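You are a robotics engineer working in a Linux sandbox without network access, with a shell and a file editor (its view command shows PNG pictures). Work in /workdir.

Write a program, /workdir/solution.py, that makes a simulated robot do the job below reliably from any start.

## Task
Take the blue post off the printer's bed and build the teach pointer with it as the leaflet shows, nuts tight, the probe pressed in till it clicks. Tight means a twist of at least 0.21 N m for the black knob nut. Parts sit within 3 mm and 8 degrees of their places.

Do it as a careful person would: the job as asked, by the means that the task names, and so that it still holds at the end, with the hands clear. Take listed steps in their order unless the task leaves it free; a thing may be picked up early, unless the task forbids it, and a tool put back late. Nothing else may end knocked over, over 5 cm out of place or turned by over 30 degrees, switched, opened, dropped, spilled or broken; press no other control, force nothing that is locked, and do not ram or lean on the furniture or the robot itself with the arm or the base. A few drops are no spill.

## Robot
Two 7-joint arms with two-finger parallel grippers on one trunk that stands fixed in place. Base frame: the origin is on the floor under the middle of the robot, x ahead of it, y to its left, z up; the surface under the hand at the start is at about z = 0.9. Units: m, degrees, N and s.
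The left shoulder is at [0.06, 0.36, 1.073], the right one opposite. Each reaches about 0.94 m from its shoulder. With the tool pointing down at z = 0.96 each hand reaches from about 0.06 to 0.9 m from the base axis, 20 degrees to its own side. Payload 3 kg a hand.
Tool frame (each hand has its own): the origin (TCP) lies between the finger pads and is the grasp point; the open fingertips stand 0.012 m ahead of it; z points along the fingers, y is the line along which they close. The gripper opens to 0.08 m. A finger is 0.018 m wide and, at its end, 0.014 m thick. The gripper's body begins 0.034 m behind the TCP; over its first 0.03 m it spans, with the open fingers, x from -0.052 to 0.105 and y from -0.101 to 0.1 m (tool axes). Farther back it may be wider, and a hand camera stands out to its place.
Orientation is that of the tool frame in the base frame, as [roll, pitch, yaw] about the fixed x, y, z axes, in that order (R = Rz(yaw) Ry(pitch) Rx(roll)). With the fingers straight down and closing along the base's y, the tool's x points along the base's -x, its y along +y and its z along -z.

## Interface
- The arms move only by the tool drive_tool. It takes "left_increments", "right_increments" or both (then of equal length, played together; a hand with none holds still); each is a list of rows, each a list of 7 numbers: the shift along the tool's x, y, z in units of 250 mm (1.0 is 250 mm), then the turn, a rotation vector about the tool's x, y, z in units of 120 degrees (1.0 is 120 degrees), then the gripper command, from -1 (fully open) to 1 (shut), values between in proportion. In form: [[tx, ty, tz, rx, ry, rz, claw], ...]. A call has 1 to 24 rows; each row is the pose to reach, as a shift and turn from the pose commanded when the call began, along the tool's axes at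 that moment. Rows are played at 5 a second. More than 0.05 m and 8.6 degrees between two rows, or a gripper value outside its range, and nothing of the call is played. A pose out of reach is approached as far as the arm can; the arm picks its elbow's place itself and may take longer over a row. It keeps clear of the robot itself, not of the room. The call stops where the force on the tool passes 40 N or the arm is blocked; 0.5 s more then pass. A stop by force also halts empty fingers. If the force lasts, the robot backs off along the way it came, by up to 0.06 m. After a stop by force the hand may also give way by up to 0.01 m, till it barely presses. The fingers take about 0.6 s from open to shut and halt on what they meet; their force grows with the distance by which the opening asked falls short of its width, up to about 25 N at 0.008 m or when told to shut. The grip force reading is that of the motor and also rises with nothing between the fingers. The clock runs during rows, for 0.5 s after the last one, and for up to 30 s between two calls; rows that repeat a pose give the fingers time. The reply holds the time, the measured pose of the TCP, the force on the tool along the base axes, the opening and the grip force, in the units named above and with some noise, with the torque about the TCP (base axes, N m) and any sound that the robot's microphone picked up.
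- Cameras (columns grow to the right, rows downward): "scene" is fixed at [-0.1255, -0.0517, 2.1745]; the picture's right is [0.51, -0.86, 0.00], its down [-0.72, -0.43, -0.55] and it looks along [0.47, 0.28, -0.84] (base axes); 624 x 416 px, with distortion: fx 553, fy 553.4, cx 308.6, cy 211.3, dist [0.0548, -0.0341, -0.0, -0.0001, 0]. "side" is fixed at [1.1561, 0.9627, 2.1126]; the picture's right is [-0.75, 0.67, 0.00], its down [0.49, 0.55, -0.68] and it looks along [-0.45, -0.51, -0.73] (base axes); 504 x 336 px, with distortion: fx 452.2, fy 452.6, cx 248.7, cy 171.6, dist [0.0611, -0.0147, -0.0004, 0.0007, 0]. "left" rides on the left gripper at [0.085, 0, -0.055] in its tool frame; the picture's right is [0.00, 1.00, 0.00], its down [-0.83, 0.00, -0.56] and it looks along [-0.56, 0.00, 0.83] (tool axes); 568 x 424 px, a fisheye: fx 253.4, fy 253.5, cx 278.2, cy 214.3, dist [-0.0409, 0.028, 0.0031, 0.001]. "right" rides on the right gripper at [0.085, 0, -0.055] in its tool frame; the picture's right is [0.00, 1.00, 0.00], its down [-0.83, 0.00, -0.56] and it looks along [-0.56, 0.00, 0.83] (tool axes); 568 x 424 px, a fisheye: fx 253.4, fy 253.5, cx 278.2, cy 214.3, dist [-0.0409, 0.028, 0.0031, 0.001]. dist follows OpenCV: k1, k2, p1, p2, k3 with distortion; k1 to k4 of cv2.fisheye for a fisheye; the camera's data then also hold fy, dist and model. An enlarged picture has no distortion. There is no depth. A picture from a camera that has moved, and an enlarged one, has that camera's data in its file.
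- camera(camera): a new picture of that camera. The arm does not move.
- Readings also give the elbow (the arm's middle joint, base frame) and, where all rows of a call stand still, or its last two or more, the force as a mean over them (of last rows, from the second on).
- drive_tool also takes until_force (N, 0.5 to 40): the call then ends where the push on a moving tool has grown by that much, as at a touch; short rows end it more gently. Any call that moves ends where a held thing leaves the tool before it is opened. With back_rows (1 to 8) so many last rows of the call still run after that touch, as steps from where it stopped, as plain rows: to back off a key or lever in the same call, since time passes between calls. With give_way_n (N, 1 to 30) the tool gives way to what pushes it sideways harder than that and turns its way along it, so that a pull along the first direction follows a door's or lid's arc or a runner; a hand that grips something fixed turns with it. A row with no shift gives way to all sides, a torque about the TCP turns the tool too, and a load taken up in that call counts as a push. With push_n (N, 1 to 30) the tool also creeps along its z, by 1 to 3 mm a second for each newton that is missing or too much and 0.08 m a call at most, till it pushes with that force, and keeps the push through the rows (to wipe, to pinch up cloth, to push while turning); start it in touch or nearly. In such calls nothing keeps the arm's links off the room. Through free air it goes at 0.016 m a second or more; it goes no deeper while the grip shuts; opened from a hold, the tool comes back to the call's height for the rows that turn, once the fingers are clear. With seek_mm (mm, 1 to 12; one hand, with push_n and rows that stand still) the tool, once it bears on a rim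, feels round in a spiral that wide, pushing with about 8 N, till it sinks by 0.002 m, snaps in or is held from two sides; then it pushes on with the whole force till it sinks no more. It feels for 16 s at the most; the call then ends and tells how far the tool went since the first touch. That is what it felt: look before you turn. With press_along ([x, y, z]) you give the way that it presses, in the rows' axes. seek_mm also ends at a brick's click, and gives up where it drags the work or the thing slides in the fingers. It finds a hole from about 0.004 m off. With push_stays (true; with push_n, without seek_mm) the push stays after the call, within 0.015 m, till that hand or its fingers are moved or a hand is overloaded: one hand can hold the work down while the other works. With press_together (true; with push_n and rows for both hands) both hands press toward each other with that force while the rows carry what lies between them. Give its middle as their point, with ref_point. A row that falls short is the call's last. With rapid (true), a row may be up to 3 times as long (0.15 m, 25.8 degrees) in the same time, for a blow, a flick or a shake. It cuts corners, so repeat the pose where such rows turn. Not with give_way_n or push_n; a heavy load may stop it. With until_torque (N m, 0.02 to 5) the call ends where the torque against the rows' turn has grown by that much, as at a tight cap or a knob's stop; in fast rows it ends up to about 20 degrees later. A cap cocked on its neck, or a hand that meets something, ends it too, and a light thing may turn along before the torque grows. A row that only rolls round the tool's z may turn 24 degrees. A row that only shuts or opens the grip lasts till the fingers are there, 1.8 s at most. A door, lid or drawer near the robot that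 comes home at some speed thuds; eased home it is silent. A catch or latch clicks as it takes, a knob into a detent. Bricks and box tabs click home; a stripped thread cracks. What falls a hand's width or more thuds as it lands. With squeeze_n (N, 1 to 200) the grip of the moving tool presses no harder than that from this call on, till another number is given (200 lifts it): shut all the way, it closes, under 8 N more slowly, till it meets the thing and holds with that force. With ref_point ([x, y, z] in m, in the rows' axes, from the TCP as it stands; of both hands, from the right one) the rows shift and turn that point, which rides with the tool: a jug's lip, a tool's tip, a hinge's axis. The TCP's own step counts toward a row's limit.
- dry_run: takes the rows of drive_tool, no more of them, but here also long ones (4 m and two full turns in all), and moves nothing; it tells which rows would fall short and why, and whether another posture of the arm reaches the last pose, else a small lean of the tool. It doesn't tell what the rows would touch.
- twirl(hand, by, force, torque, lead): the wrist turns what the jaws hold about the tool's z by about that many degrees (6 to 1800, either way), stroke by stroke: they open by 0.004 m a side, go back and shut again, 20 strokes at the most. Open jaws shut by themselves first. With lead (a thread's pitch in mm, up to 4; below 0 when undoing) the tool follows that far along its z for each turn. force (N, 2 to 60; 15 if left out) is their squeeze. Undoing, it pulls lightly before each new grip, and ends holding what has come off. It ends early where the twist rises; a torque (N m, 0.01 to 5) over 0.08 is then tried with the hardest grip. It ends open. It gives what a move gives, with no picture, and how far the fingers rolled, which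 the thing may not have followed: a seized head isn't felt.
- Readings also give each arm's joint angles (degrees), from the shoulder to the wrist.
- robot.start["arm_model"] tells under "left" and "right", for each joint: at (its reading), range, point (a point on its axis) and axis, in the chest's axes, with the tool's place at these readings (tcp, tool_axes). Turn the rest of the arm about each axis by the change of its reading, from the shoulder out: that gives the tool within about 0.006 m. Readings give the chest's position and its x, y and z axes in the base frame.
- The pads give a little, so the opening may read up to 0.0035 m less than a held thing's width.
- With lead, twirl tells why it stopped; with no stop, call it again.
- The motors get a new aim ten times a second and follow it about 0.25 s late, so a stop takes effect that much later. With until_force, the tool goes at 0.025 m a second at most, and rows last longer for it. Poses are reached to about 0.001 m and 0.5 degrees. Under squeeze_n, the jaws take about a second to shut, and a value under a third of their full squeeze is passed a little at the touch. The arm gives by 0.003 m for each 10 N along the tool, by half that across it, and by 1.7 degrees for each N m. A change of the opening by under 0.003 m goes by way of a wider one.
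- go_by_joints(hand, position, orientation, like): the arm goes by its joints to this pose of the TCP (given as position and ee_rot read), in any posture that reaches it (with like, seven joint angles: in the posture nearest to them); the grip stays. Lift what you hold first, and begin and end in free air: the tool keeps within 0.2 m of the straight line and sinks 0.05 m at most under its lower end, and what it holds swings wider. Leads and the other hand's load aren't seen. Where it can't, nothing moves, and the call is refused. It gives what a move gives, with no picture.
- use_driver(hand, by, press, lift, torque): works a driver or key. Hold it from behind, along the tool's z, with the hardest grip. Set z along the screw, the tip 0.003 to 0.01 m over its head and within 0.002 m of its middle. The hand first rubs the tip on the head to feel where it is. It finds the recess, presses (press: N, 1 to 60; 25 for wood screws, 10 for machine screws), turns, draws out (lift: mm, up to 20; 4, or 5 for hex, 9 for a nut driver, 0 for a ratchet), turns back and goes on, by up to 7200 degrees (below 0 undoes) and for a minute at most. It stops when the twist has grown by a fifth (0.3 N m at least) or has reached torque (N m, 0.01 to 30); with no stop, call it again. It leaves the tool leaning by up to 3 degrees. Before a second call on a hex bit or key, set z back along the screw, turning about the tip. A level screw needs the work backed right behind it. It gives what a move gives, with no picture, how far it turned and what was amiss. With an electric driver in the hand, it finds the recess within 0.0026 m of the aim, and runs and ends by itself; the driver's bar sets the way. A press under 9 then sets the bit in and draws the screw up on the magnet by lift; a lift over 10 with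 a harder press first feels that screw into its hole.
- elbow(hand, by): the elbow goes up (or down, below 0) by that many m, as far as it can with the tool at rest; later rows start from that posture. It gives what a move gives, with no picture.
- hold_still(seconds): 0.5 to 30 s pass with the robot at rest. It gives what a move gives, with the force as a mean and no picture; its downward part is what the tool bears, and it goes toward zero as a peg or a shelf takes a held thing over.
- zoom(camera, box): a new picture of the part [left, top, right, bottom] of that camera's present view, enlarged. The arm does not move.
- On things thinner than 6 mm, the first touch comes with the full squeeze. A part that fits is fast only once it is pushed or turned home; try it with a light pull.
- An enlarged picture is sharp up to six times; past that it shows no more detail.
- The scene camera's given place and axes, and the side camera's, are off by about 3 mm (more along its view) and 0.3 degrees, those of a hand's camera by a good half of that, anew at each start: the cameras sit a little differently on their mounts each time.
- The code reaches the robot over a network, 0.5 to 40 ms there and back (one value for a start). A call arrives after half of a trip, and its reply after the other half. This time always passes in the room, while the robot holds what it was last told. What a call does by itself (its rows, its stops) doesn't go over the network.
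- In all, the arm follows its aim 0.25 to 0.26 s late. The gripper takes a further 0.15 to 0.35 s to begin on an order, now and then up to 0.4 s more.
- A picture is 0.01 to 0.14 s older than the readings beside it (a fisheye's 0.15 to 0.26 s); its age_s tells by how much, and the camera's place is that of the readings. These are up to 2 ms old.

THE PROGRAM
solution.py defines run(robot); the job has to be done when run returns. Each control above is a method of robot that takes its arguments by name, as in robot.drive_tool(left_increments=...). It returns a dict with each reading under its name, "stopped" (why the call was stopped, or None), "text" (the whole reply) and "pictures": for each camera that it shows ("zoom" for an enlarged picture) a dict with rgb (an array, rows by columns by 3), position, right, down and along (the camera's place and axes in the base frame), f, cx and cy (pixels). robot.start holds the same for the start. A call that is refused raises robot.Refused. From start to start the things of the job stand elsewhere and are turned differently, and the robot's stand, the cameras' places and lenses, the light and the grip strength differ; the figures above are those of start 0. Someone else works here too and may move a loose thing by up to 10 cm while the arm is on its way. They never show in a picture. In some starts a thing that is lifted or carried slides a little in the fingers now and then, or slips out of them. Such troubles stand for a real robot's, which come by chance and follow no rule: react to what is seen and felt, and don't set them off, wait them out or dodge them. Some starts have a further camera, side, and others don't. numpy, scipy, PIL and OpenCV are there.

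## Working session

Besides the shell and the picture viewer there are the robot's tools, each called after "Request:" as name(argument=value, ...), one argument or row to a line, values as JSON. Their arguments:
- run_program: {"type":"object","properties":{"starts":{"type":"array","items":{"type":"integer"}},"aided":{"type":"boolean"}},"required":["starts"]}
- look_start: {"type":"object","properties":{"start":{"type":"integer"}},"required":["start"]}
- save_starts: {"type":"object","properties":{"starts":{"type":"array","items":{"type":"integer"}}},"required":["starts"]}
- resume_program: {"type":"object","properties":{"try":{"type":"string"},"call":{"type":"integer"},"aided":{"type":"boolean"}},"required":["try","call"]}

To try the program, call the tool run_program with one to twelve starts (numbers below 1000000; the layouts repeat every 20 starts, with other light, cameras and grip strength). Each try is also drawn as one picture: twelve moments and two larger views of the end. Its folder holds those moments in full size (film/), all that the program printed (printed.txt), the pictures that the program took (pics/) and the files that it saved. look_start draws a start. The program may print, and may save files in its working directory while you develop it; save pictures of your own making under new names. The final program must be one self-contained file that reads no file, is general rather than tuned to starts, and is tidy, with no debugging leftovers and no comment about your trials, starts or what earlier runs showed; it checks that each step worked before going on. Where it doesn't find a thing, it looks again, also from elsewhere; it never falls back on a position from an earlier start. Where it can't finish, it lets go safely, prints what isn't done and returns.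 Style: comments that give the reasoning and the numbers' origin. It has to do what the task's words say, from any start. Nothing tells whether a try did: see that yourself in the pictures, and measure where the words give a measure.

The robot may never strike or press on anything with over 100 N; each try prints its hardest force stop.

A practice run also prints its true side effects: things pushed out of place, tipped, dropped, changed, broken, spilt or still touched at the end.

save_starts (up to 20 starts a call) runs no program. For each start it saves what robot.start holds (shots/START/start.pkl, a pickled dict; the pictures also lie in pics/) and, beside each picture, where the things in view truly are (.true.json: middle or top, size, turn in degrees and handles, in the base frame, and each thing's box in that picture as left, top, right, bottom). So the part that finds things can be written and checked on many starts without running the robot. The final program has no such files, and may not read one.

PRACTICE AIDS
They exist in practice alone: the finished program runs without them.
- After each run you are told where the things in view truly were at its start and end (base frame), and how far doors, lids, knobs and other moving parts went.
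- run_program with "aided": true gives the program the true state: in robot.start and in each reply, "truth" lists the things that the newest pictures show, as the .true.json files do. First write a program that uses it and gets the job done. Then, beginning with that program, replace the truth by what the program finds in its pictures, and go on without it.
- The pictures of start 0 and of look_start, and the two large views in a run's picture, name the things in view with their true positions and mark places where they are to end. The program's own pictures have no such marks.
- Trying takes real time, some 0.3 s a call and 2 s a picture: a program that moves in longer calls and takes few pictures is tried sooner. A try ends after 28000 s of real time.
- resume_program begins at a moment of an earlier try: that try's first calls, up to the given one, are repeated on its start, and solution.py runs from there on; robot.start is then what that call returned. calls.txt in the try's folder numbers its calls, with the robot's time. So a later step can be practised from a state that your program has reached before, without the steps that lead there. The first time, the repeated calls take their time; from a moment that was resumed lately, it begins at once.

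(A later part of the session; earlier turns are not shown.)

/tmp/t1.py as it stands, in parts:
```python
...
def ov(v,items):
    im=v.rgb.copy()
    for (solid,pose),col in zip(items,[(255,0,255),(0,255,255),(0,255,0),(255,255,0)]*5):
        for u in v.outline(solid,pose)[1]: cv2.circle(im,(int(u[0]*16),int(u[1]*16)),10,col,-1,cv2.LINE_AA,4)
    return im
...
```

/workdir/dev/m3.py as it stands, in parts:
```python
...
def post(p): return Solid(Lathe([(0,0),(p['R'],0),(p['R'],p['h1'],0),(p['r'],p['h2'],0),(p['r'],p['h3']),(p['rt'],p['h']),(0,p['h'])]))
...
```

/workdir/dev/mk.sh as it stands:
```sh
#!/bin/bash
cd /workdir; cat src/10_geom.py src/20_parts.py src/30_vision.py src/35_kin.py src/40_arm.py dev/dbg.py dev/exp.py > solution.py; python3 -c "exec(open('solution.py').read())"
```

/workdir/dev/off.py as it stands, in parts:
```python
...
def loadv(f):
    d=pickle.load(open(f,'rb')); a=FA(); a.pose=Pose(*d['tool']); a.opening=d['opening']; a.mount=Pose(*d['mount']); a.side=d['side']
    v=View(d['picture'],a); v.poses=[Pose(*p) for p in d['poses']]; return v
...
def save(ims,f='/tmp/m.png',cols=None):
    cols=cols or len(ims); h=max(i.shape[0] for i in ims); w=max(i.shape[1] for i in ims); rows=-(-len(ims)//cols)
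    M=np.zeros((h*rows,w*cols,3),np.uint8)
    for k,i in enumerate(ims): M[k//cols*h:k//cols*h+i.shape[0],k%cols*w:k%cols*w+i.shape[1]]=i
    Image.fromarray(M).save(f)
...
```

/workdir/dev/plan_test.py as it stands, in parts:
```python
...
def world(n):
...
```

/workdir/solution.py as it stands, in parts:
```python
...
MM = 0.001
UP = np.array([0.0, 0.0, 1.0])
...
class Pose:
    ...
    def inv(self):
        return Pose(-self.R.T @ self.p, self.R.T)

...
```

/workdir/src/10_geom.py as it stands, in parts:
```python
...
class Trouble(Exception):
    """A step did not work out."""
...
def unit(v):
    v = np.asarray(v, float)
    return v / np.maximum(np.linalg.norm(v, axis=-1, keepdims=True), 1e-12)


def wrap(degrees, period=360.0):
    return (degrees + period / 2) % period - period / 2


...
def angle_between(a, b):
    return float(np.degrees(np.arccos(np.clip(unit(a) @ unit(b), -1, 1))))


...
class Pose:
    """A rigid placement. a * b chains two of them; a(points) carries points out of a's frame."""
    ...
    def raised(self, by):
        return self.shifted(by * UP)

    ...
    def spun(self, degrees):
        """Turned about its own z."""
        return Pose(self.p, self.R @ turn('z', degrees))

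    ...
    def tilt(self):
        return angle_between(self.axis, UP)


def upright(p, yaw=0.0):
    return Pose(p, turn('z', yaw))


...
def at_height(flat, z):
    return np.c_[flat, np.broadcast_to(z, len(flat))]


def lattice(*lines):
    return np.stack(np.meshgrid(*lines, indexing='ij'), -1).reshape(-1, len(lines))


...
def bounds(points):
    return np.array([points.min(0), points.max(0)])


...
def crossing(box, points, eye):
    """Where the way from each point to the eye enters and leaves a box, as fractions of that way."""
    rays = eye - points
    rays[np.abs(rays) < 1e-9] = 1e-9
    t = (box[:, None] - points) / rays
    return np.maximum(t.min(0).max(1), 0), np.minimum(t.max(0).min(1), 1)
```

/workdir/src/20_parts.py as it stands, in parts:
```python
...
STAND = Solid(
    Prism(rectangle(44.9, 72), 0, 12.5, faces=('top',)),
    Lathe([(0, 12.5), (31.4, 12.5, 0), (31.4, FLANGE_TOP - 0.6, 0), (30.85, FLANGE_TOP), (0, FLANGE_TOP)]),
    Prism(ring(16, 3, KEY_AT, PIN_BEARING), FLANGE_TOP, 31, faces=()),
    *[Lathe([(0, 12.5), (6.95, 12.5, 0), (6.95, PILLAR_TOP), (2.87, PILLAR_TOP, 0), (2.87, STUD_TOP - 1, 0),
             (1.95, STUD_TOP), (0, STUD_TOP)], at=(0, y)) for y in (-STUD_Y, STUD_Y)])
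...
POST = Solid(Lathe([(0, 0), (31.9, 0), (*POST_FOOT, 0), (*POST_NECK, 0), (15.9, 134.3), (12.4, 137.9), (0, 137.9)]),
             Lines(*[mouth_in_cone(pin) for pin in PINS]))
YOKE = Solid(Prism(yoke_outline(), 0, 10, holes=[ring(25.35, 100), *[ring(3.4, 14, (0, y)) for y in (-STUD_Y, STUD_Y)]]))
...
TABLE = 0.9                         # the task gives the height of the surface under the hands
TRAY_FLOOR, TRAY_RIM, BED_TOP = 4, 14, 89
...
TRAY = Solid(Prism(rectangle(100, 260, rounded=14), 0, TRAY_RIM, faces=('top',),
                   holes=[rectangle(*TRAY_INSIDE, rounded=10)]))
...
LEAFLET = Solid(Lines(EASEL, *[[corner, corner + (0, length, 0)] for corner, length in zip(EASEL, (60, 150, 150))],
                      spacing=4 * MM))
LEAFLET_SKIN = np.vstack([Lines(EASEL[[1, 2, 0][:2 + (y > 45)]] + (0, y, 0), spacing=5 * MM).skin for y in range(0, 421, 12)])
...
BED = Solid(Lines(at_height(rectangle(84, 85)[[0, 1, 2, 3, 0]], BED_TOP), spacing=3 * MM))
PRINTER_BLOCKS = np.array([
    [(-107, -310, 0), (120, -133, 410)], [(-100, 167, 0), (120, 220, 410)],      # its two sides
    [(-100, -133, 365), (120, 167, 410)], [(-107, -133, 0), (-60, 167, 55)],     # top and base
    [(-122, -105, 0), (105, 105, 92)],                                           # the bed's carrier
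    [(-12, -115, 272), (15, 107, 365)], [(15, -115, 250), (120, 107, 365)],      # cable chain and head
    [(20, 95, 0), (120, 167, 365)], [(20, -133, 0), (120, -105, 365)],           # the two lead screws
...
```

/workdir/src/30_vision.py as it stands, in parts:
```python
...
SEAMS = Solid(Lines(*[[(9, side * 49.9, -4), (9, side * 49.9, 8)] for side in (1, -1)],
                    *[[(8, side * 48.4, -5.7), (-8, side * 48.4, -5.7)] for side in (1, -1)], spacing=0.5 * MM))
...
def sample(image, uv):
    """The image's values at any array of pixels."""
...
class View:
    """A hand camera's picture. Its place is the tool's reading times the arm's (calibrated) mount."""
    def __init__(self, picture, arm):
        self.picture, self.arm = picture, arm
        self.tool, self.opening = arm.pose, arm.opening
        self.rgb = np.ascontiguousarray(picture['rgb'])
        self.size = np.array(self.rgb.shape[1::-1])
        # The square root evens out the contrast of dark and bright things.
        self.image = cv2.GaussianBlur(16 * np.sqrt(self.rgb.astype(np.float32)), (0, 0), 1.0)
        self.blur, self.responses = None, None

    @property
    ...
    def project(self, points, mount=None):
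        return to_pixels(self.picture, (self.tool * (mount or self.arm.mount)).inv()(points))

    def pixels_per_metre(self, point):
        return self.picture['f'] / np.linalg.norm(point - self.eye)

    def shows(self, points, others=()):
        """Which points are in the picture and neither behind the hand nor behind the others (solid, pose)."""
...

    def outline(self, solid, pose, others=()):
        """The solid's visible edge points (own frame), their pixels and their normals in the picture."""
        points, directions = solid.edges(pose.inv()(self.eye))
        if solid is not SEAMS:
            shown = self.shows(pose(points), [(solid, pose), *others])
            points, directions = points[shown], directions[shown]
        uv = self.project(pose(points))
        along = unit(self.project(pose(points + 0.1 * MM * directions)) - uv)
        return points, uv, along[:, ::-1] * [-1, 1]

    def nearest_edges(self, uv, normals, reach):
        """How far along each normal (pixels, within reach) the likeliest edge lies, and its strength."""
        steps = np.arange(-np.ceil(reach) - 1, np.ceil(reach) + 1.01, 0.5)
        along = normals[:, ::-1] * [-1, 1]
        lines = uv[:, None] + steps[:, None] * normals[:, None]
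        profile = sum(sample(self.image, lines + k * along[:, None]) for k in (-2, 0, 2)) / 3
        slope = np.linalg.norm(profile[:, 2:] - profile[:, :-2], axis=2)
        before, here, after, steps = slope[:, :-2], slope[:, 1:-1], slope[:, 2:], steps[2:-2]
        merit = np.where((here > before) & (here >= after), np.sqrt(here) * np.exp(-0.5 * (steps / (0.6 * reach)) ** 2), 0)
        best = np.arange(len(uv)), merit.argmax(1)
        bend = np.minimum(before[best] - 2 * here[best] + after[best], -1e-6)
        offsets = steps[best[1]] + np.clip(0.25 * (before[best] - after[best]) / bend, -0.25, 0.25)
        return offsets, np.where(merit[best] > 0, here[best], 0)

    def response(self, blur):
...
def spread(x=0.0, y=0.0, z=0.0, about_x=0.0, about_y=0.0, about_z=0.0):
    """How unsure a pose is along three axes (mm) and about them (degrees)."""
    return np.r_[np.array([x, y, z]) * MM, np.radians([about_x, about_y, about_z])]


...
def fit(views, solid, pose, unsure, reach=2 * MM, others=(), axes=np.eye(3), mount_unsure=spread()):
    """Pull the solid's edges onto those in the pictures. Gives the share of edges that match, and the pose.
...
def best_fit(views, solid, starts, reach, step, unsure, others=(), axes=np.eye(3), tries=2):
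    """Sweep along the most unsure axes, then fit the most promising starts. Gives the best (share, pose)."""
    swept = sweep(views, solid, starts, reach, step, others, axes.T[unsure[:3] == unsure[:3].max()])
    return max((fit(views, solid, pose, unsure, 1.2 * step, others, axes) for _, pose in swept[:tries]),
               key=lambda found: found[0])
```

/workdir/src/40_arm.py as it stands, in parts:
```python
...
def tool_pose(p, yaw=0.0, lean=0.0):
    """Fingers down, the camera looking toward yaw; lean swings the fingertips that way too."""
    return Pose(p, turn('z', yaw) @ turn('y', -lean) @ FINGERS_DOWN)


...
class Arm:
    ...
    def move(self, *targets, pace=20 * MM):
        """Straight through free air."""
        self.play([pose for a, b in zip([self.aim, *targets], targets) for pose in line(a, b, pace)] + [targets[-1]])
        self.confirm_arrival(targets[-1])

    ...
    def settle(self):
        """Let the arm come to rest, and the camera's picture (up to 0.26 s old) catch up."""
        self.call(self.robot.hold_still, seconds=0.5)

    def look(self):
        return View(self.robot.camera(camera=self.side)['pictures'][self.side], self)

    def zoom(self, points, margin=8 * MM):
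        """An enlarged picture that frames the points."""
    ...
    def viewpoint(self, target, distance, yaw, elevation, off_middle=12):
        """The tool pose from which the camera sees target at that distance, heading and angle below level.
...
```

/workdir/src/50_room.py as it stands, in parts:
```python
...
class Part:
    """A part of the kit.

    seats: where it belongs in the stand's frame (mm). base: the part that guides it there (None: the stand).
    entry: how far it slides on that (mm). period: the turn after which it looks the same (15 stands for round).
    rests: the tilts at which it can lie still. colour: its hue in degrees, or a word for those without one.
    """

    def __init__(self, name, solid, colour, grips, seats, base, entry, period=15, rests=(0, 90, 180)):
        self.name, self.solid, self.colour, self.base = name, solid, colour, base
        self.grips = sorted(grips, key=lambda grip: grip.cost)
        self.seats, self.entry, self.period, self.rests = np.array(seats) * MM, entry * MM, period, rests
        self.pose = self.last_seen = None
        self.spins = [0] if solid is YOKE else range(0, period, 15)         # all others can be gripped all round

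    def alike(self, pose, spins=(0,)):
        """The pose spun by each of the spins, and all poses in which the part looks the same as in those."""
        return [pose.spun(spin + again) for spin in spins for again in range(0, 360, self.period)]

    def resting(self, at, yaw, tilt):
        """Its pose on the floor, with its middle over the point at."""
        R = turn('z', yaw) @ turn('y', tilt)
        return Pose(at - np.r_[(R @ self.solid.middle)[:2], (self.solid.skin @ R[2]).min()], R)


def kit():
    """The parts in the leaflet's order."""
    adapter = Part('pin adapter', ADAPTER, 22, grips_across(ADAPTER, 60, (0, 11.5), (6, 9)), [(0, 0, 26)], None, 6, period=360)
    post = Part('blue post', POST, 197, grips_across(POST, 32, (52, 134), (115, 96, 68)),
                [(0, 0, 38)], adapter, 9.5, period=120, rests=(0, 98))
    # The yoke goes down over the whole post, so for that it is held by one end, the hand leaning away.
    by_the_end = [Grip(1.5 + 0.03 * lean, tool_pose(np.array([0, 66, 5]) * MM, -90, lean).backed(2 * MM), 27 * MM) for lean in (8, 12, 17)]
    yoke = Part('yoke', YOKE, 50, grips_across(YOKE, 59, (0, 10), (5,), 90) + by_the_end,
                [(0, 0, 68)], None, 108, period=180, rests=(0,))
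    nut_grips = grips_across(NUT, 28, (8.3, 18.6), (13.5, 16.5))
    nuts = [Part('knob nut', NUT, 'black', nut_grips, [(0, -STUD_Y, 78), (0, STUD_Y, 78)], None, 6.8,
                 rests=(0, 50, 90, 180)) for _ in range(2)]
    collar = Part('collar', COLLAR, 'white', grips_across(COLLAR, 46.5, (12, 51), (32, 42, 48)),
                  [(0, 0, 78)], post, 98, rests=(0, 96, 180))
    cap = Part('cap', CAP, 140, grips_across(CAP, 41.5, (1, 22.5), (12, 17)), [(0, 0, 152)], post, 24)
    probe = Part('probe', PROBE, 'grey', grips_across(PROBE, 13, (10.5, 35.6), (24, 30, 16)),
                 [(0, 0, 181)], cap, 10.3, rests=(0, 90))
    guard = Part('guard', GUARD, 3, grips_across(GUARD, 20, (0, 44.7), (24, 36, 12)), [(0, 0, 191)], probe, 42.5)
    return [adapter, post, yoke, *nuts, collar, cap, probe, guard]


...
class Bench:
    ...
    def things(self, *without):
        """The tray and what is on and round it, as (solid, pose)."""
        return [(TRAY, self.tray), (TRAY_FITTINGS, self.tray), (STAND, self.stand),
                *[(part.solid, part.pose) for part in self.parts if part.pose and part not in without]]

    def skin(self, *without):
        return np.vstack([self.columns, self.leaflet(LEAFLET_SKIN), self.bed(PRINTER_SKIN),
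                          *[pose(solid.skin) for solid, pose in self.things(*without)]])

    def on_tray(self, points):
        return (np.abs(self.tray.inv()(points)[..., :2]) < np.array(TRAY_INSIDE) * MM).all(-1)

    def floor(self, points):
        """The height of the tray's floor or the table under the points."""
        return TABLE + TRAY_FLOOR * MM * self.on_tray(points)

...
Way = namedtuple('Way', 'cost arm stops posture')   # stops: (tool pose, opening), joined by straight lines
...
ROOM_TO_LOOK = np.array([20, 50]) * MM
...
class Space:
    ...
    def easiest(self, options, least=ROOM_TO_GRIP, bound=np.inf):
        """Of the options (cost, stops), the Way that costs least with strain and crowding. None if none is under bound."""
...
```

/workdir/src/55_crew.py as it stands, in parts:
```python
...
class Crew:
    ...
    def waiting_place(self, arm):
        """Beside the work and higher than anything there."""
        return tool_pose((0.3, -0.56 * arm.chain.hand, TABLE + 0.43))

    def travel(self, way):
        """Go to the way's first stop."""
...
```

View /tmp/m.png

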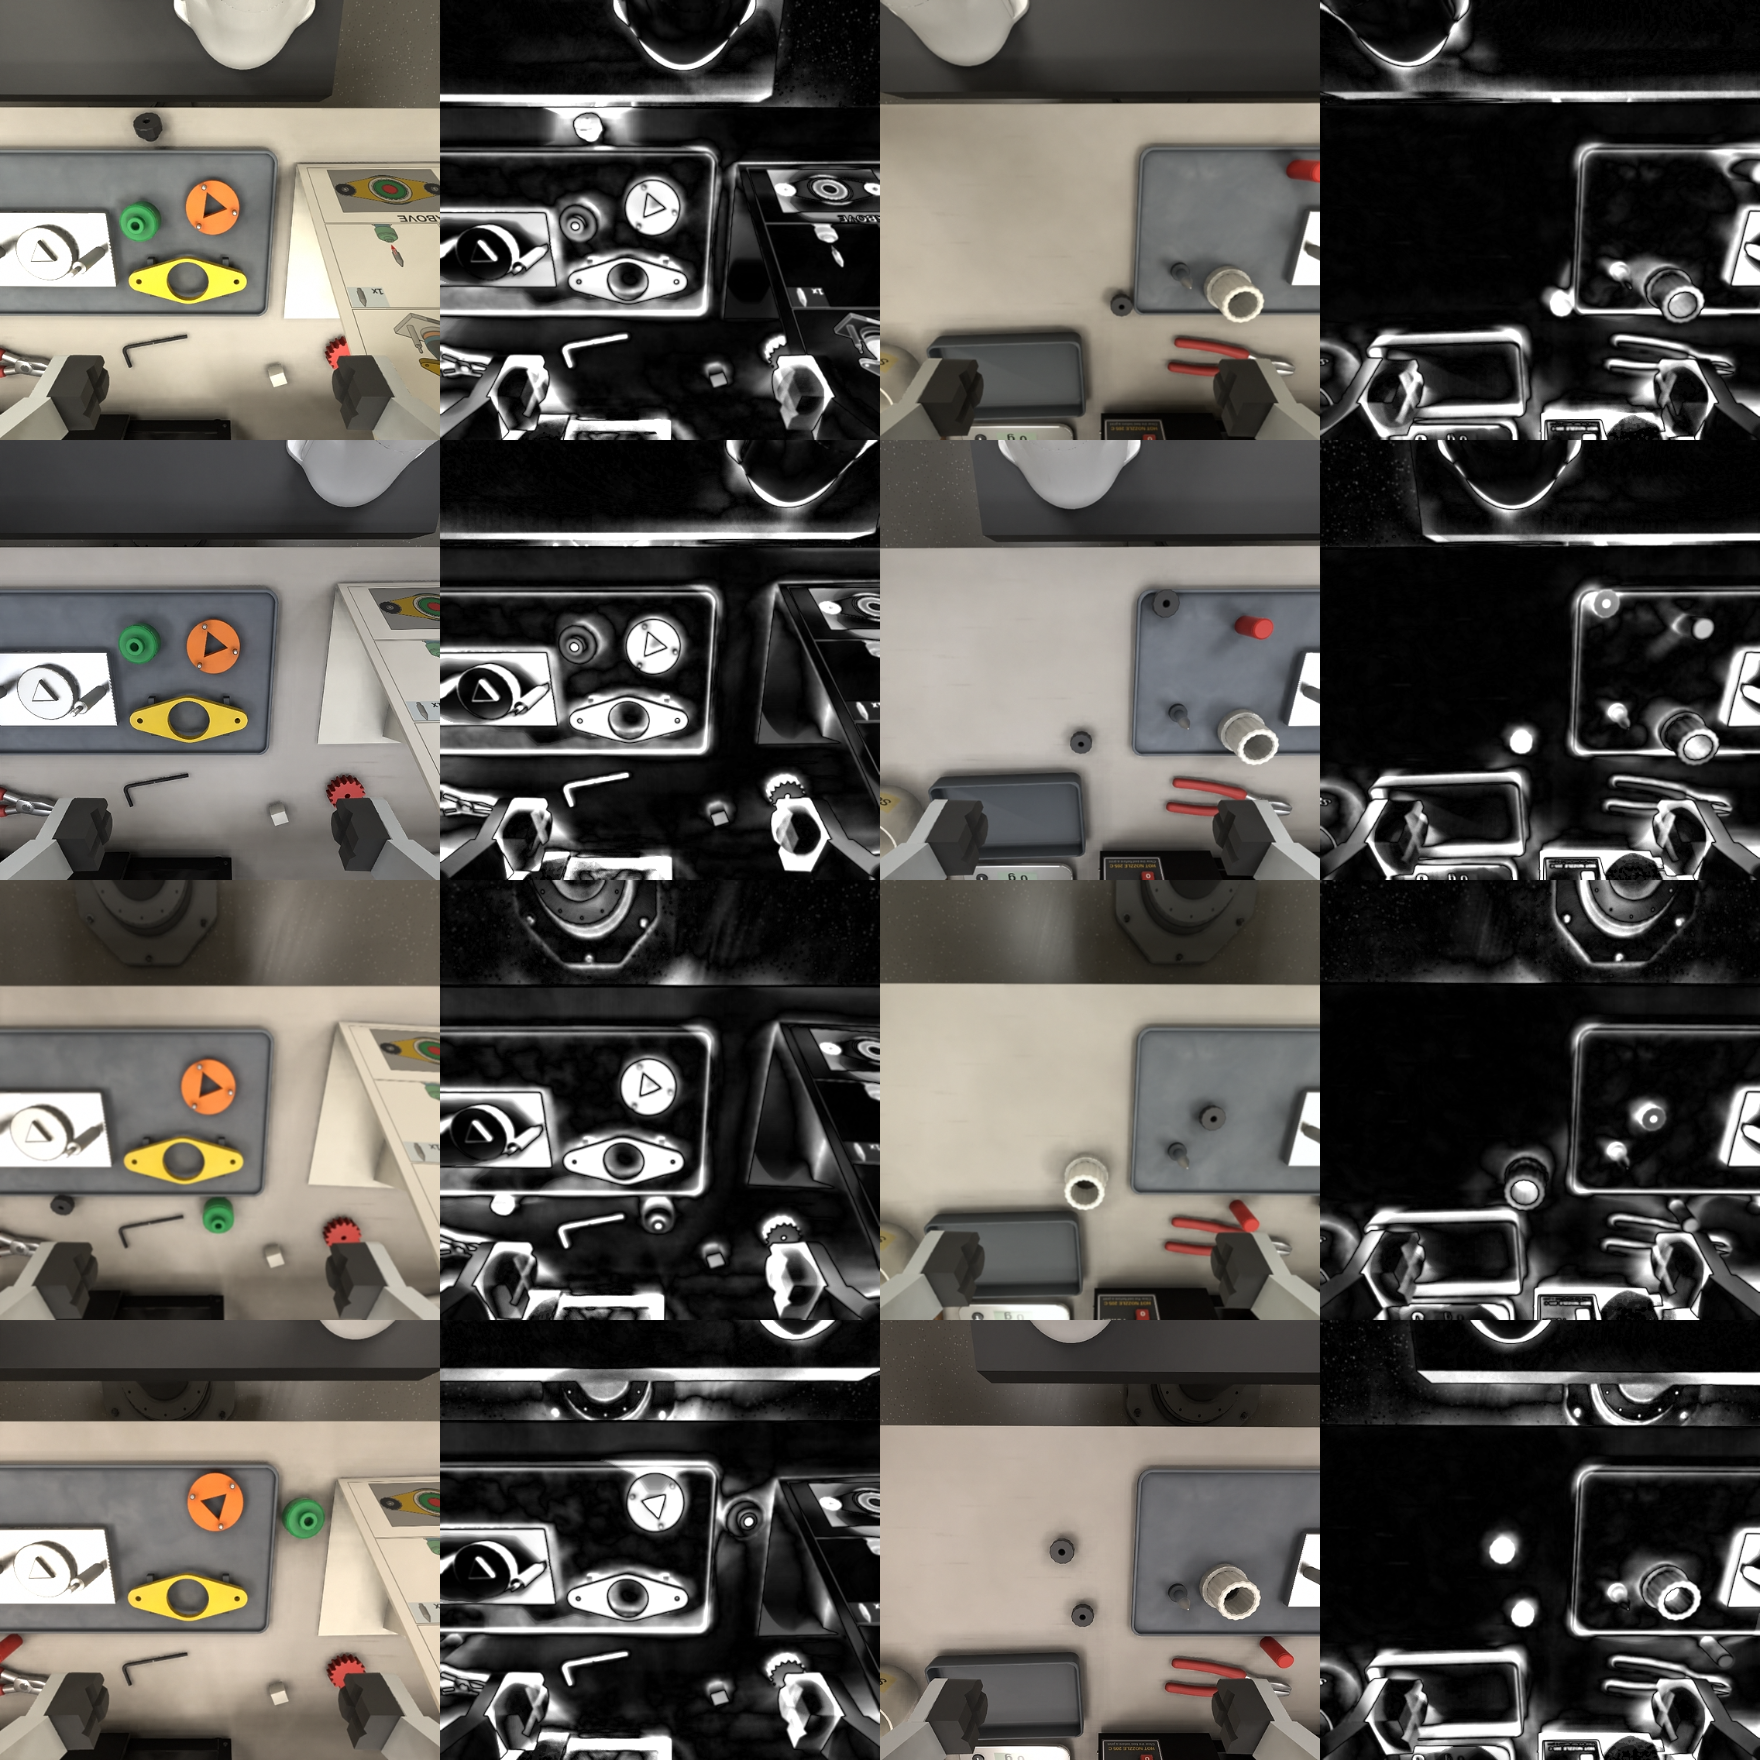

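```bash
cd /workdir; python3 - <<'E'
s=open('src/50_room.py').read()
s=s.replace("YOKE, 50,","YOKE, 48,").replace("CAP, 140,","CAP, 132,").replace("GUARD, 3,","GUARD, 4,")
s=s.replace("NUT, 'black',","NUT, (0, 0.47),").replace("COLLAR, 'white',","COLLAR, (0.25, 1),").replace("PROBE, 'grey',","PROBE, (0.1, 0.7),")
s=s.replace("colour: its hue in degrees, or a word for those without one.","colour: its hue in degrees, or for a grey one its range of brightness.")
s=s.replace('''    def resting(self''','''    def coloured(self, hsv):
        """Which pixels could be the part's. Under any light, its hue was within 4 degrees and its greys below 0.2."""
        hue, saturation, value = np.moveaxis(hsv, -1, 0)
        if isinstance(self.colour, tuple):
            return (saturation < 0.3) & (value >= self.colour[0]) & (value <= self.colour[1])
        return (np.abs(wrap(hue - self.colour)) < 11) & (saturation > 0.35)

    def resting(self''').replace("Under any light, its hue was within 4 degrees and its greys below 0.2.","The margins allow for a camera's colour cast.")
open('src/50_room.py','w').write(s)
s=open('src/30_vision.py').read()
s=s.replace('''        self.blur, self.responses = None, None
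''','''        self.hsv = cv2.cvtColor((self.image / 16) ** 2 / 255, cv2.COLOR_RGB2HSV)
        self.blur, self.responses = None, None
''')
s=s.replace('''    def outline(self''','''    def stands_out(self, point):
        """How much each pixel differs in brightness (0 to 1) from the 9 cm round it, at the distance of point."""
        grey = (255 * self.hsv[..., 2]).astype(np.uint8)
        around = cv2.medianBlur(grey, min(int(0.09 * self.pixels_per_metre(point)), 200) | 1)
        return np.minimum(2.5 * np.abs(np.log((grey + 5.0) / (around + 5.0))), 1)

    def outline(self''')
open('src/30_vision.py','w').write(s)
E
cat > src/70_find.py <<'E'


# ---------------------------------------------------------------- finding things

ON_TABLE = spread(8, 8, 0, 0, 0, 3)             # for fixtures, which stand flat
ON_FLOOR = spread(5, 5, 1, 3, 3, 20)            # for a part at rest, seen from one side
ANYHOW = spread(5, 5, 5, 12, 12, 20)            # for a part seen from two sides
SURE, LIKELY = 0.62, 0.45                       # shares of a thing's edges that match the pictures


def colour_share(part, pose, views, others):
    """How much of what the part would cover in the pictures has its colour."""
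    middle = pose(part.solid.middle)
    points = pose(part.solid.skin[::5])
    pixels = [sample(view.hsv, view.project(middle + 0.85 * (points[view.shows(points, others)] - middle))) for view in views]
    return float(part.coloured(np.vstack(pixels)).sum() / max(len(np.vstack(pixels)), 20))


def judged(part, found, views, others):
    """A fit's (share, pose), with the share cut down where the colour is wrong."""
    return found[0] * min(colour_share(part, found[1], views, others) / 0.45, 1), found[1]


class Finder:
    def __init__(self, crew):
        self.crew, self.bench = crew, crew.bench

    def look_at(self, points, earlier=(), distance=0.22, elevations=(55, 70, 40, 85, 25), apart=40, off_middle=12):
        """An enlarged picture of the points, from where little is in the way, and apart (degrees) from the earlier views."""
        middle = bounds(points).mean(0)
        radius = min(np.linalg.norm(points - middle, axis=1).max(), 45 * MM)

        def options(space):
            for (rank, elevation), yaw in itertools.product(enumerate(elevations), range(0, 360, 30)):
                tool = space.arm.viewpoint(middle, distance, yaw, elevation, off_middle)
                sight = unit(tool(space.arm.mount.p) - middle)
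                if all(angle_between(sight, view.eye - middle) >= apart for view in earlier):
                    clear = space.tree.query(middle + np.outer(np.linspace(radius + 15 * MM, distance, 20), sight))[0].min()
                    yield 0.25 * rank + 5 * max(1 - clear / radius, 0), [(tool, space.arm.opening)]

        way = self.crew.easiest(options, ROOM_TO_LOOK)
        if not way:
            raise Trouble(f'no camera gets a view of {np.round(middle, 2)}')
        self.crew.travel(way)
        way.arm.settle()
        return way.arm.zoom(points)

    # ------------------------------------------------------------ the fixtures and the cameras

    def find_bench(self):
        """From over the table's near edge one picture shows the tray, the stand, the leaflet and the printer."""
        bench, (left, right) = self.bench, self.crew.arms
        for arm in (right, left):
            arm.move(tool_pose((0.36, arm.aim.p[1], TABLE + 0.43)), pace=30 * MM)
        right.move(self.crew.waiting_place(right), pace=40 * MM)
        for x, y in [(0.36, 0.05), (0.4, -0.1), (0.4, 0.2), (0.3, 0.0)]:
            left.move(tool_pose((x, y, TABLE + 0.38)), pace=30 * MM)
            left.settle()
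            views = [left.look()]
            self.centre_on_fingers(views[0])

            def near(solid, place, reach, step):
                return best_fit(views, solid, [place.spun(yaw) for yaw in range(-20, 21, 4)], reach, step, ON_TABLE, tries=3)

            shares = [0] * 4
            shares[0], bench.tray = near(TRAY, upright((0.45, 0, TABLE)), 0.2, 8 * MM)
            shares[1], bench.stand = near(STAND, bench.tray.raised(TRAY_FLOOR * MM), 0.04, 3 * MM)
            shares[2], bench.leaflet = near(LEAFLET, bench.tray * Pose((0, 0.32, 0)), 0.06, 4 * MM)
            shares[3], bench.bed = near(BED, bench.tray * Pose((0.36, 0, 0)), 0.06, 4 * MM)
            print('bench', np.round(shares, 2))
            if min(shares) > 0.25 and shares[1] > SURE:
                self.crew.working = Way(0, left, [(left.aim, left.opening)], left.joints)
                return
        raise Trouble('the tray, the stand, the leaflet or the printer was not found')

    def centre_on_fingers(self, view):
        """Correct the camera's place on the hand by where it sees its own open fingers."""
        share, pose = best_fit([view], SEAMS, [view.tool], 6 * MM, 1.5 * MM, spread(5, 5, 5), axes=view.tool.R)
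        if share > SURE:
            view.arm.mount = pose.inv() * view.tool * view.arm.mount

    def calibrate(self, arm):
        """Correct the camera's aim, too: seen from two sides, the stand has to come out at the same place."""
        bench, views = self.bench, []
        for _ in range(2):
            views.append(self.look_at(bench.stand(STAND.corners), views, 0.24, (55, 65, 45), apart=60, arms=[arm]))
        fingers = arm.look()
        for _ in range(3):
            self.centre_on_fingers(fingers)
            share, bench.stand = fit(views, STAND, bench.stand, ON_TABLE, 4 * MM, bench.things()[3:],
                                     mount_unsure=spread(0, 0, 0, 0.3, 0.3, 0.3))
        print('calibrated', arm.side, round(share, 2))
        if share < LIKELY:
            raise Trouble('the stand does not look as it should')

    def find_post_on_bed(self, post):
        bench, views = self.bench, []
        for distance in (0.36, 0.3, 0.3, 0.26):
            volume = bench.bed(lattice([-85, 85], [-85, 85], [BED_TOP, BED_TOP + 140]) * MM)
            views.append(self.look_at(volume, views, distance, (35, 25, 45), apart=20))
            _, bench.bed = best_fit(views, BED, [bench.bed.spun(yaw) for yaw in (-6, -3, 0, 3, 6)], 0.03, 3 * MM, ON_TABLE)
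            starts = [bench.bed * upright(spot * MM, yaw) for spot in at_height(lattice([-45, 0, 45], [-45, 0, 45]), BED_TOP) for yaw in (0, 40, 80)]
            share, pose = judged(post, best_fit(views, POST, starts, 27 * MM, 3 * MM, spread(5, 5, 1, 1, 1, 20)), views, ())
            print('post on bed', round(share, 2))
            if share > SURE and len(views) > 1:
                post.pose = pose
                return
        raise Trouble('the blue post was not found on the bed')

    # ------------------------------------------------------------ the loose parts

    def survey(self, earlier=()):
        """Pictures from high up that together cover the tray and the table round it."""
        views = []
        for y in (0.18, -0.04, -0.27):
            area = self.bench.tray(lattice([-0.17, 0.19], [y - 0.19, y + 0.19], [0]))
            views.append(self.look_at(area, earlier[len(views):][:1], 0.36, (73, 85, 60), apart=30, off_middle=5))
        return views

    def spots(self, part, views):
        """Places on the floor, likeliest first, where the pictures show something like the part that is not yet known."""
        step, bench = 5 * MM, self.bench
        xs, ys = np.arange(-0.16, 0.27, step), np.arange(-0.47, 0.36, step)
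        cells = bench.tray(at_height(lattice(xs, ys), 14 * MM))
        total, count = np.zeros(len(cells)), np.zeros(len(cells))
        for view in views:
            likeness = part.coloured(view.hsv) * (view.stands_out(bench.tray.p) if isinstance(part.colour, tuple) else 1)
            likeness = np.float32(likeness)
            known = np.zeros(likeness.shape, np.uint8)
            for solid, pose in bench.things(part):
                for u, v in view.project(pose(solid.skin)).clip(-9, 999).astype(int):
                    cv2.circle(known, (u, v), int(3 * MM * view.pixels_per_metre(pose.p)) + 1, 1, -1)
            shown = view.shows(cells)
            values = sample(np.dstack([likeness * (1 - known), 1 - known]).astype(np.float32), view.project(cells))
            total += shown * values[:, 0]
            count += shown * values[:, 1]
        heat = cv2.GaussianBlur((total / np.maximum(count, 0.7)).reshape(len(xs), -1), (0, 0), 0.4 * part.solid.radius / step).ravel()
        spots = []
        while len(spots) < 8 and heat.max() > 0.05:
            spots.append(cells[heat.argmax()])
            heat[np.linalg.norm(cells - spots[-1], axis=1) < part.solid.radius + 12 * MM] = 0
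        return [np.r_[spot[:2], bench.floor(spot)] for spot in spots]

    def match(self, part, views, starts, reach, unsure, step=3 * MM):
        others = self.bench.things(part)
        return judged(part, best_fit(views, part.solid, starts, reach, step, unsure, others, tries=3), views, others)

    def recognise(self, part, views):
        """Search the pictures for the part at rest: first upright, then at any tilt. Gives (share, pose)."""
        best, spots = (0.0, None), self.spots(part, views)
        taken = cKDTree(np.vstack([pose(solid.skin) for solid, pose in self.bench.things(part)]))
        for tilts in ([0], part.rests[1:]):
            for spot in spots:
                starts = [part.resting(spot, yaw, tilt) for tilt in tilts
                          for yaw in (range(0, 360, 20) if tilt % 180 else part.spins if part.solid is not YOKE else range(0, 180, 10))]
                seeing = [view for view in views if view.shows(spot[None]).all()]
                if starts and seeing:
                    share, pose = self.match(part, seeing, starts, 0.6 * part.solid.radius + 12 * MM, ON_FLOOR)
                    if share > best[0] and np.mean(taken.query(pose(part.solid.skin))[0] < 2.5 * MM) < 0.2:
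                        best = share, pose
                if best[0] > 0.85:
                    return best
        return best
E
cat > /tmp/a.py <<'E'
__name__='x'
exec(open('dev/plan_test.py').read())
exec(open('/tmp/t1.py').read().split("if __name__")[0].split("\n",1)[1])
class C: pass
for n in map(int,sys.argv[1:]):
    r,arms,B,st=world(n); c=C(); c.bench=B; F=Finder(c)
    vs=[loadv(f) for f in sorted(glob.glob(f'runs/028_start{n}/v*survey.pkl'))]
    for a in arms: F.centre_on_fingers(View(r.start['pictures'][a.side],a))
    for v in vs: v.arm=arms[v.arm.side=='right']
    q,tr=fit(vs,TRAY,B.tray,ON_TABLE,5*MM); print(n,'tray',round(q,2),(tr.p[:2]-st)*1000,round(tr.yaw,2)); B.tray=tr
    q,tr=fit(vs,STAND,B.stand,ON_TABLE,5*MM); print(n,'stand',round(q,2),(tr.p[:2]-st)*1000,round(tr.yaw,2)); B.stand=tr
    true=[(p.name,p.pose) for p in B.parts]
    for p in B.parts: p.pose=None
    for p in [B.parts[i] for i in (0,2,6,8,5,3,4,7)]:
        t=time.time(); q,pose=F.recognise(p,vs); p.pose=pose
        e=min([((pose(p.solid.middle)-tp(p.solid.middle))*1000,wrap(pose.yaw-tp.yaw,p.period)) for nm,tp in true if nm==p.name],key=lambda x:np.linalg.norm(x[0])) if pose else None
        print('  ',p.name,round(q,2),e and e[0],e and round(e[1],1),pose and round(pose.tilt,1),f'{time.time()-t:.1f}s')
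    save([ov(v,B.things()) for v in vs],f'/tmp/m{n}.png',cols=2)
E
export OMP_NUM_THREADS=1; python3 /tmp/a.py 0 1 > /tmp/o1 & python3 /tmp/a.py 4 11 > /tmp/o2; wait; cat /tmp/o1 /tmp/o2
```

```text
0 tray 0.49 [-10.15   0.62] 0.11
0 stand 0.7 [-0.19 -0.08] -0.09
   pin adapter 0.8 [ 0.9  -0.02 -0.26] -0.2 1.8 11.2s
   yoke 0.61 [ 5.29  2.36 -9.37] 0.6 2.6 6.2s
   cap 0.75 [ 0.19 -0.36  0.16] -3.0 1.3 3.2s
   guard 0.7 [231.01 447.66  -3.98] 3.2 179.8 5.9s
   collar 0.61 [-0.98 -0.36  1.08] -3.0 2.1 9.4s
   knob nut 0.75 [-1.09  0.24  0.23] -4.0 0.5 5.5s
   knob nut 0.74 [ 181.16 -199.85    2.87] 0.4 47.7 5.1s
   probe 0.71 [ 245.69 -185.51  -23.77] 4.4 90.0 4.1s
1 tray 0.66 [-10.48   0.17] 0.17
1 stand 0.76 [-1.16 -0.48] -0.03
   pin adapter 0.76 [-2.    0.23  0.11] 0.5 1.8 6.7s
   yoke 0.57 [ 1.97  3.14 -8.94] 0.7 1.8 3.7s
   cap 0.84 [-1.56  0.05 -0.15] 0.0 0.6 1.7s
   guard 0.79 [-0.93 -0.79 -0.14] -0.0 0.8 6.3s
   collar 0.62 [-0.98 -0.29  0.2 ] -2.0 2.1 8.8s
   knob nut 0.81 [-0.63 -0.55  0.21] 6.0 0.4 5.6s
   knob nut 0.77 [195.72  99.68   3.12] 7.1 44.7 5.0s
   probe 0.71 [ 247.13 -233.02  -23.5 ] 6.0 90.0 3.8s
4 tray 0.49 [-10.88   0.54] -0.27
4 stand 0.68 [-1.12 -0.99] 0.02
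   pin adapter 0.77 [-0.91 -0.44 -0.25] 0.2 1.2 13.1s
   yoke 0.55 [ 3.42  1.21 -9.55] 0.7 3.3 3.8s
   cap 0.66 [-0.47 -0.61 -0.35] -3.8 3.0 2.2s
   guard 0.69 [ 38.73 485.23 -13.01] -2.0 90.2 6.1s
   collar 0.55 [117.84 -25.55  -0.23] -6.7 94.6 9.4s
   knob nut 0.69 [ 265.7  -217.96   -1.05] -5.4 48.1 5.4s
   knob nut 0.68 [-0.82 -0.18  0.51] 7.1 0.8 6.0s
   probe 0.7 [ 118.56 -118.03   -3.96] -0.0 0.3 4.4s
11 tray 0.62 [-10.88  -0.45] -0.18
11 stand 0.74 [-1.03 -0.39] 0.23
   pin adapter 0.83 [-1.27  0.83  0.44] -0.2 1.9 12.9s
   yoke 0.56 [ 3.15  2.82 -9.65] 0.7 2.9 3.7s
   cap 0.79 [-1.61  0.58  0.74] 5.0 1.6 1.8s
   guard 0.81 [ 42.33 445.33 -13.  ] -1.7 89.0 6.6s
   collar 0.56 [-0.33 -0.9  -0.03] 5.0 2.0 8.6s
   knob nut 0.87 [-0.03 -0.85  0.32] 6.0 0.4 1.1s
   knob nut 0.85 [-0.88 -1.65  0.38] -1.0 0.6 4.9s
   probe 0.71 [ 247.17 -186.78  -23.59] 1.0 89.8 4.2s
```

```bash
cd /workdir; python3 - <<'E'
s=open('src/30_vision.py').read()
s=s.replace('''        return offsets, np.where(merit[best] > 0, here[best], 0)
''','''        # An edge that runs across the model's is another thing's.
        found = uv + offsets[:, None] * normals
        dn, dt = (np.linalg.norm(sample(self.image, found + d) - sample(self.image, found - d), axis=1) for d in (normals, along))
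        return offsets, np.where((merit[best] > 0) & (dt < 0.45 * dn), here[best], 0)
''')
s=s.replace('''    def outline(self''','''    def covered(self, things, margin=0.0):
        """Which pixels the things (solid, pose) cover, with that much margin round them."""
        mask = np.zeros(self.size[::-1], bool)
        for solid, pose in things:
            uv = np.round(self.project(pose(solid.skin))).astype(int)
            u, v = uv[((uv >= 0) & (uv < self.size)).all(1)].T
            if len(u):
                dots = np.ones(mask.shape, np.uint8)
                dots[v, u] = 0
                # Grown till the gaps in the skin close, then shrunk back.
                scale = self.pixels_per_metre(pose(solid.middle))
                grown = cv2.distanceTransform(dots, cv2.DIST_L2, 5) < (SKIN_SPACING + margin) * scale
                mask |= cv2.distanceTransform(np.uint8(grown), cv2.DIST_L2, 5) > SKIN_SPACING * scale
        return mask

    def outline(self''')
open('src/30_vision.py','w').write(s)
s=open('src/70_find.py').read()
i=s.index("def colour_share"); j=s.index("class Finder")
s=s[:i]+'''def likeness(part, view, point):
    """How much each pixel looks like the part. A grey one has to stand out from the floor as well."""
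    return np.float32(part.coloured(view.hsv) * (view.stands_out(point) if isinstance(part.colour, tuple) else 1))


def colour_shares(part, pose, views, others):
    """How much of what the part would cover in the pictures looks like it, and how much of a band round that."""
    sums = np.zeros((2, 2))
    for view in views:
        free, like = ~view.covered(others, 2 * MM), likeness(part, view, pose.p)
        inner, near, far = (view.covered([(part.solid, pose)], margin * MM) for margin in (0, 2, 7))
        sums += [[like[mask & free].sum(), (mask & free).sum()] for mask in (inner, far & ~near)]
    return sums[:, 0] / np.maximum(sums[:, 1], 30)


def judged(part, found, views, others):
    """A fit's (share, pose), with the share cut down where the colour is wrong."""
    print('      ',part.name,round(found[0],2),colour_shares(part, found[1], views, others),(found[1].p-others[2][1].p)*1000,round(found[1].tilt))
    return found


'''+s[j:]
i=s.index("            likeness = part.coloured"); j=s.index("        heat = cv2")
s=s[:i]+'''            free = ~view.covered(bench.things(part), 3 * MM)
            values = sample(np.float32(np.dstack([free * likeness(part, view, bench.tray.p), free])), view.project(cells))
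            shown = view.shows(cells) & bench.in_the_open(cells, view.eye)
            total += shown * values[:, 0]
            count += shown * values[:, 1]
'''+s[j:]
s=s.replace("starts = [part.resting(spot, yaw, tilt) for tilt in tilts","starts = [part.resting(spot + (part.solid is YOKE) * 10 * MM * UP, yaw, tilt) for tilt in tilts")
open('src/70_find.py','w').write(s)
s=open('src/50_room.py').read()
s=s.replace('''    def on_tray(''','''    def in_the_open(self, points, eye):
        """Which points are not in or behind the printer, or the leaflet with its pictures of the parts."""
        blocks = [(self.bed, block) for block in PRINTER_BLOCKS] + [(self.leaflet, bounds(LEAFLET_SKIN))]
        return ~np.any([np.less(*crossing(block, pose.inv()(points), pose.inv()(eye))) for pose, block in blocks], 0)

    def on_tray(''')
open('src/50_room.py','w').write(s)
E
export OMP_NUM_THREADS=1; python3 /tmp/a.py 0 > /tmp/o1 & python3 /tmp/a.py 4 > /tmp/o2; wait; cat /tmp/o1 /tmp/o2 | awk '{ if ($0 ~ /^       /) { q=($1=="knob"||$1=="pin")?$3:$2; if (q>0.3) print } else print }'
```

```text
0 tray 0.47 [-10.16   0.63] 0.11
0 stand 0.65 [-0.18 -0.1 ] -0.09
       pin adapter 0.72 [0.98 0.  ] [-48.86 189.74  -0.26] 2
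       pin adapter 0.72 [0.98 0.  ] [-48.86 189.74  -0.26] 2
       pin adapter 0.72 [0.98 0.  ] [-48.83 189.74  -0.26] 2
       pin adapter 0.42 [0.91 0.02] [-51.17 187.78  21.16] 176
       pin adapter 0.44 [0.91 0.02] [-49.55 188.16  20.91] 176
       pin adapter 0.42 [0.91 0.01] [-50.89 187.94  21.02] 176
   pin adapter 0.72 [ 0.92 -0.01 -0.27] -0.3 1.9 11.6s
       yoke 0.77 [0.8 0. ] [ 36.1  159.77   9.57] 1
   yoke 0.77 [ 0.93 -0.21 -0.43] -1.0 1.4 2.4s
       cap 0.72 [0.91 0.  ] [-35.34 109.46   0.18] 1
       cap 0.33 [0.76 0.15] [-40.56 101.05  39.04] 178
   cap 0.72 [ 0.18 -0.38  0.18] -3.0 1.2 2.6s
       guard 0.69 [0.96 0.  ] [-87.51 -89.8    0.61] 1
       guard 0.39 [0.61 0.23] [151.7  355.63  -3.88] 1
       guard 0.31 [0.44 0.21] [ 178.53 -130.83    6.14] 90
       guard 0.65 [0.95 0.  ] [-87.42 -89.87  46.56] 179
       guard 0.43 [0.61 0.23] [151.09 354.65  42.12] 179
   guard 0.69 [-0.62  0.63  0.61] 2.0 1.2 7.5s
       collar 0.58 [0.62 0.4 ] [  51.13 -145.31    1.12] 2
       collar 0.59 [0.62 0.4 ] [  51.14 -145.34    1.11] 2
       collar 0.4 [0.28 0.23] [ 181.17 -329.18   24.82] 97
       collar 0.39 [0.52 0.31] [-106.7    87.62   22.56] 92
   collar 0.59 [-0.99 -0.37  1.09] -3.0 2.1 10.0s
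       knob nut 0.34 [0.81 0.46] [ 241.31 -337.69   -4.07] 0
       knob nut 0.72 [0.98 0.3 ] [  72.07 -275.7    -3.75] 0
       knob nut 0.43 [0.87 0.09] [-130.94  126.03   -4.17] 1
       knob nut 0.38 [0.65 0.58] [ 222.87 -335.66    9.82] 90
       knob nut 0.4 [0.76 0.68] [ 251.94 -358.28    2.25] 49
       knob nut 0.58 [0.98 0.29] [  81.44 -274.51    2.13] 50
       knob nut 0.48 [0.83 0.64] [ 244.51 -400.66    2.09] 49
       knob nut 0.54 [0.9  0.44] [ 107.49 -353.5     2.68] 52
       knob nut 0.68 [0.58 0.54] [ 247.4  -476.34    1.95] 48
       knob nut 0.58 [0.9  0.07] [-121.32  126.48    2.08] 52
       knob nut 0.59 [0.87 0.43] [ 107.58 -356.68    2.7 ] 52
   knob nut 0.72 [-1.09  0.27  0.25] -4.0 0.5 6.0s
       knob nut 0.34 [0.81 0.46] [ 241.31 -337.69   -4.07] 0
       knob nut 0.43 [0.87 0.09] [-130.94  126.03   -4.17] 1
       knob nut 0.38 [0.65 0.58] [ 222.87 -335.66    9.82] 90
       knob nut 0.4 [0.76 0.68] [ 251.94 -358.28    2.25] 49
       knob nut 0.48 [0.83 0.64] [ 244.51 -400.66    2.09] 49
       knob nut 0.54 [0.9  0.44] [ 107.49 -353.5     2.68] 52
       knob nut 0.68 [0.58 0.54] [ 247.4  -476.34    1.95] 48
       knob nut 0.58 [0.9  0.07] [-121.32  126.48    2.08] 52
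       knob nut 0.59 [0.87 0.43] [ 107.58 -356.68    2.7 ] 52
       knob nut 0.56 [0.75 0.31] [ 110.43 -428.49    2.5 ] 51
   knob nut 0.68 [ 181.17 -199.89    2.88] 0.4 47.6 5.5s
       probe 0.35 [0.41 0.47] [ 148.71 -322.32   -3.95] 0
       probe 0.31 [0.92 0.87] [-132.89  126.61   -3.98] 1
       probe 0.41 [0.98 0.49] [-159.06  293.84   -3.99] 0
       probe 0.4 [0.56 0.65] [ 205.34 -320.74   -3.94] 1
       probe 0.34 [0.79 0.61] [ 217.93 -329.56    2.54] 90
       probe 0.43 [0.55 0.61] [ 277.18 -415.3     2.36] 90
       probe 0.47 [0.45 0.58] [ 279.11 -455.      2.59] 90
       probe 0.43 [0.94 0.61] [ 126.88 -381.43    2.62] 90
       probe 0.34 [0.05 0.3 ] [ 91.43 -14.22   6.58] 90
       probe 0.33 [0.91 0.44] [-161.68  308.38    2.55] 90
       probe 0.37 [0.62 0.59] [ 191.27 -323.59    2.58] 90
   probe 0.47 [ 251.08 -223.94  -23.74] -4.7 90.2 4.4s
4 tray 0.48 [-10.93   0.53] -0.25
4 stand 0.64 [-1.12 -0.99] 0.01
       pin adapter 0.7 [0.98 0.  ] [-49.99 190.41  -0.27] 1
       pin adapter 0.7 [0.98 0.  ] [-49.99 190.41  -0.26] 1
       pin adapter 0.71 [0.98 0.  ] [-50.   190.42  -0.27] 1
       pin adapter 0.44 [0.93 0.02] [-51.47 188.65  21.08] 179
       pin adapter 0.45 [0.92 0.02] [-52.07 188.75  21.04] 179
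       pin adapter 0.45 [0.92 0.03] [-50.62 188.59  20.88] 175
   pin adapter 0.71 [-0.93 -0.43 -0.28] 0.3 1.2 7.3s
       yoke 0.76 [1. 0.] [ 35.03 160.26   9.94] 1
   yoke 0.76 [-1.07 -0.63 -0.07] -0.6 1.2 3.2s
       cap 0.63 [0.81 0.  ] [116.76 201.46  -4.33] 3
       cap 0.35 [0.8 0. ] [116.62 201.47  -4.26] 0
       cap 0.35 [0.77 0.01] [105.1  196.12  35.01] 178
   cap 0.63 [-0.41 -0.68 -0.36] -4.1 3.1 1.8s
       guard 0.5 [0.96 0.24] [ 112.74 -115.93   -3.44] 1
       guard 0.51 [0.96 0.24] [ 112.74 -115.92   -3.46] 1
       guard 0.38 [0.58 0.26] [155.15 357.3   -3.86] 0
       guard 0.53 [0.96 0.24] [ 112.18 -115.61   42.4 ] 179
       guard 0.53 [0.96 0.24] [ 112.18 -115.6    42.43] 179
       guard 0.43 [0.96 0.25] [151.6  347.54   6.03] 90
   guard 0.53 [ 0.23 -0.73  0.2 ] -1.9 179.5 7.3s
       collar 0.49 [0.51 0.28] [  64.1  -314.84   -4.1 ] 2
       collar 0.41 [0.25 0.27] [ 183.55 -366.61   24.13] 95
   collar 0.49 [-0.83 -0.5  -0.11] 6.9 1.5 8.0s
       knob nut 0.34 [0.8  0.38] [ 242.02 -337.34   -4.09] 0
       knob nut 0.51 [0.96 0.01] [99.77  0.23 -3.75] 1
       knob nut 0.66 [0.83 0.46] [ -14.72 -171.25    0.59] 1
       knob nut 0.52 [0.75 0.59] [ 256.03 -443.24    2.22] 49
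       knob nut 0.5 [0.73 0.59] [ 255.73 -435.91    2.19] 49
       knob nut 0.5 [0.79 0.68] [ 243.21 -355.64    2.36] 49
       knob nut 0.6 [0.78 0.62] [ 244.11 -374.28    2.16] 48
       knob nut 0.56 [0.87 0.43] [ 108.8  -356.87    2.65] 52
       knob nut 0.49 [0.95 0.02] [106.97  -5.43   2.31] 49
       knob nut 0.54 [0.83 0.46] [  -6.19 -174.72    6.68] 50
       knob nut 0.54 [0.77 0.59] [ 256.92 -468.41    2.13] 49
   knob nut 0.66 [-0.84 -0.13  0.59] 7.0 0.6 6.0s
       knob nut 0.34 [0.8  0.38] [ 242.02 -337.34   -4.09] 0
       knob nut 0.51 [0.96 0.01] [99.77  0.23 -3.75] 1
       knob nut 0.52 [0.75 0.59] [ 256.03 -443.24    2.22] 49
       knob nut 0.5 [0.73 0.59] [ 255.73 -435.91    2.19] 49
       knob nut 0.5 [0.79 0.68] [ 243.21 -355.64    2.36] 49
       knob nut 0.6 [0.78 0.62] [ 244.11 -374.28    2.16] 48
       knob nut 0.56 [0.87 0.43] [ 108.8  -356.87    2.65] 52
       knob nut 0.49 [0.95 0.02] [106.97  -5.43   2.31] 49
       knob nut 0.54 [0.77 0.59] [ 256.92 -468.41    2.13] 49
       knob nut 0.52 [0.77 0.31] [ 110.96 -418.29    2.51] 51
   knob nut 0.6 [ 265.01 -203.12   -0.97] -6.3 48.0 5.3s
       probe 0.37 [0.71 0.7 ] [ 242.89 -330.53   -3.98] 1
       probe 0.46 [0.46 0.48] [ 149.98 -322.34   -4.01] 0
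       probe 0.56 [0.48 0.63] [ 195.42 -321.06   -3.99] 0
       probe 0.46 [0.56 0.47] [ 281.54 -465.28    2.48] 90
       probe 0.41 [0.34 0.39] [ 280.05 -417.96    2.67] 90
       probe 0.38 [0.52 0.67] [ 194.69 -323.2     2.57] 90
       probe 0.37 [0.96 0.49] [ 127.76 -381.78    2.55] 90
       probe 0.44 [0.48 0.61] [ 230.04 -322.3     2.48] 90
       probe 0.36 [0.95 0.5 ] [ 128.13 -383.26    2.57] 90
       probe 0.43 [0.95 0.39] [ 131.29 -461.81    2.57] 90
   probe 0.56 [ 164.31 -117.04   -3.99] 0.0 0.0 4.2s
```

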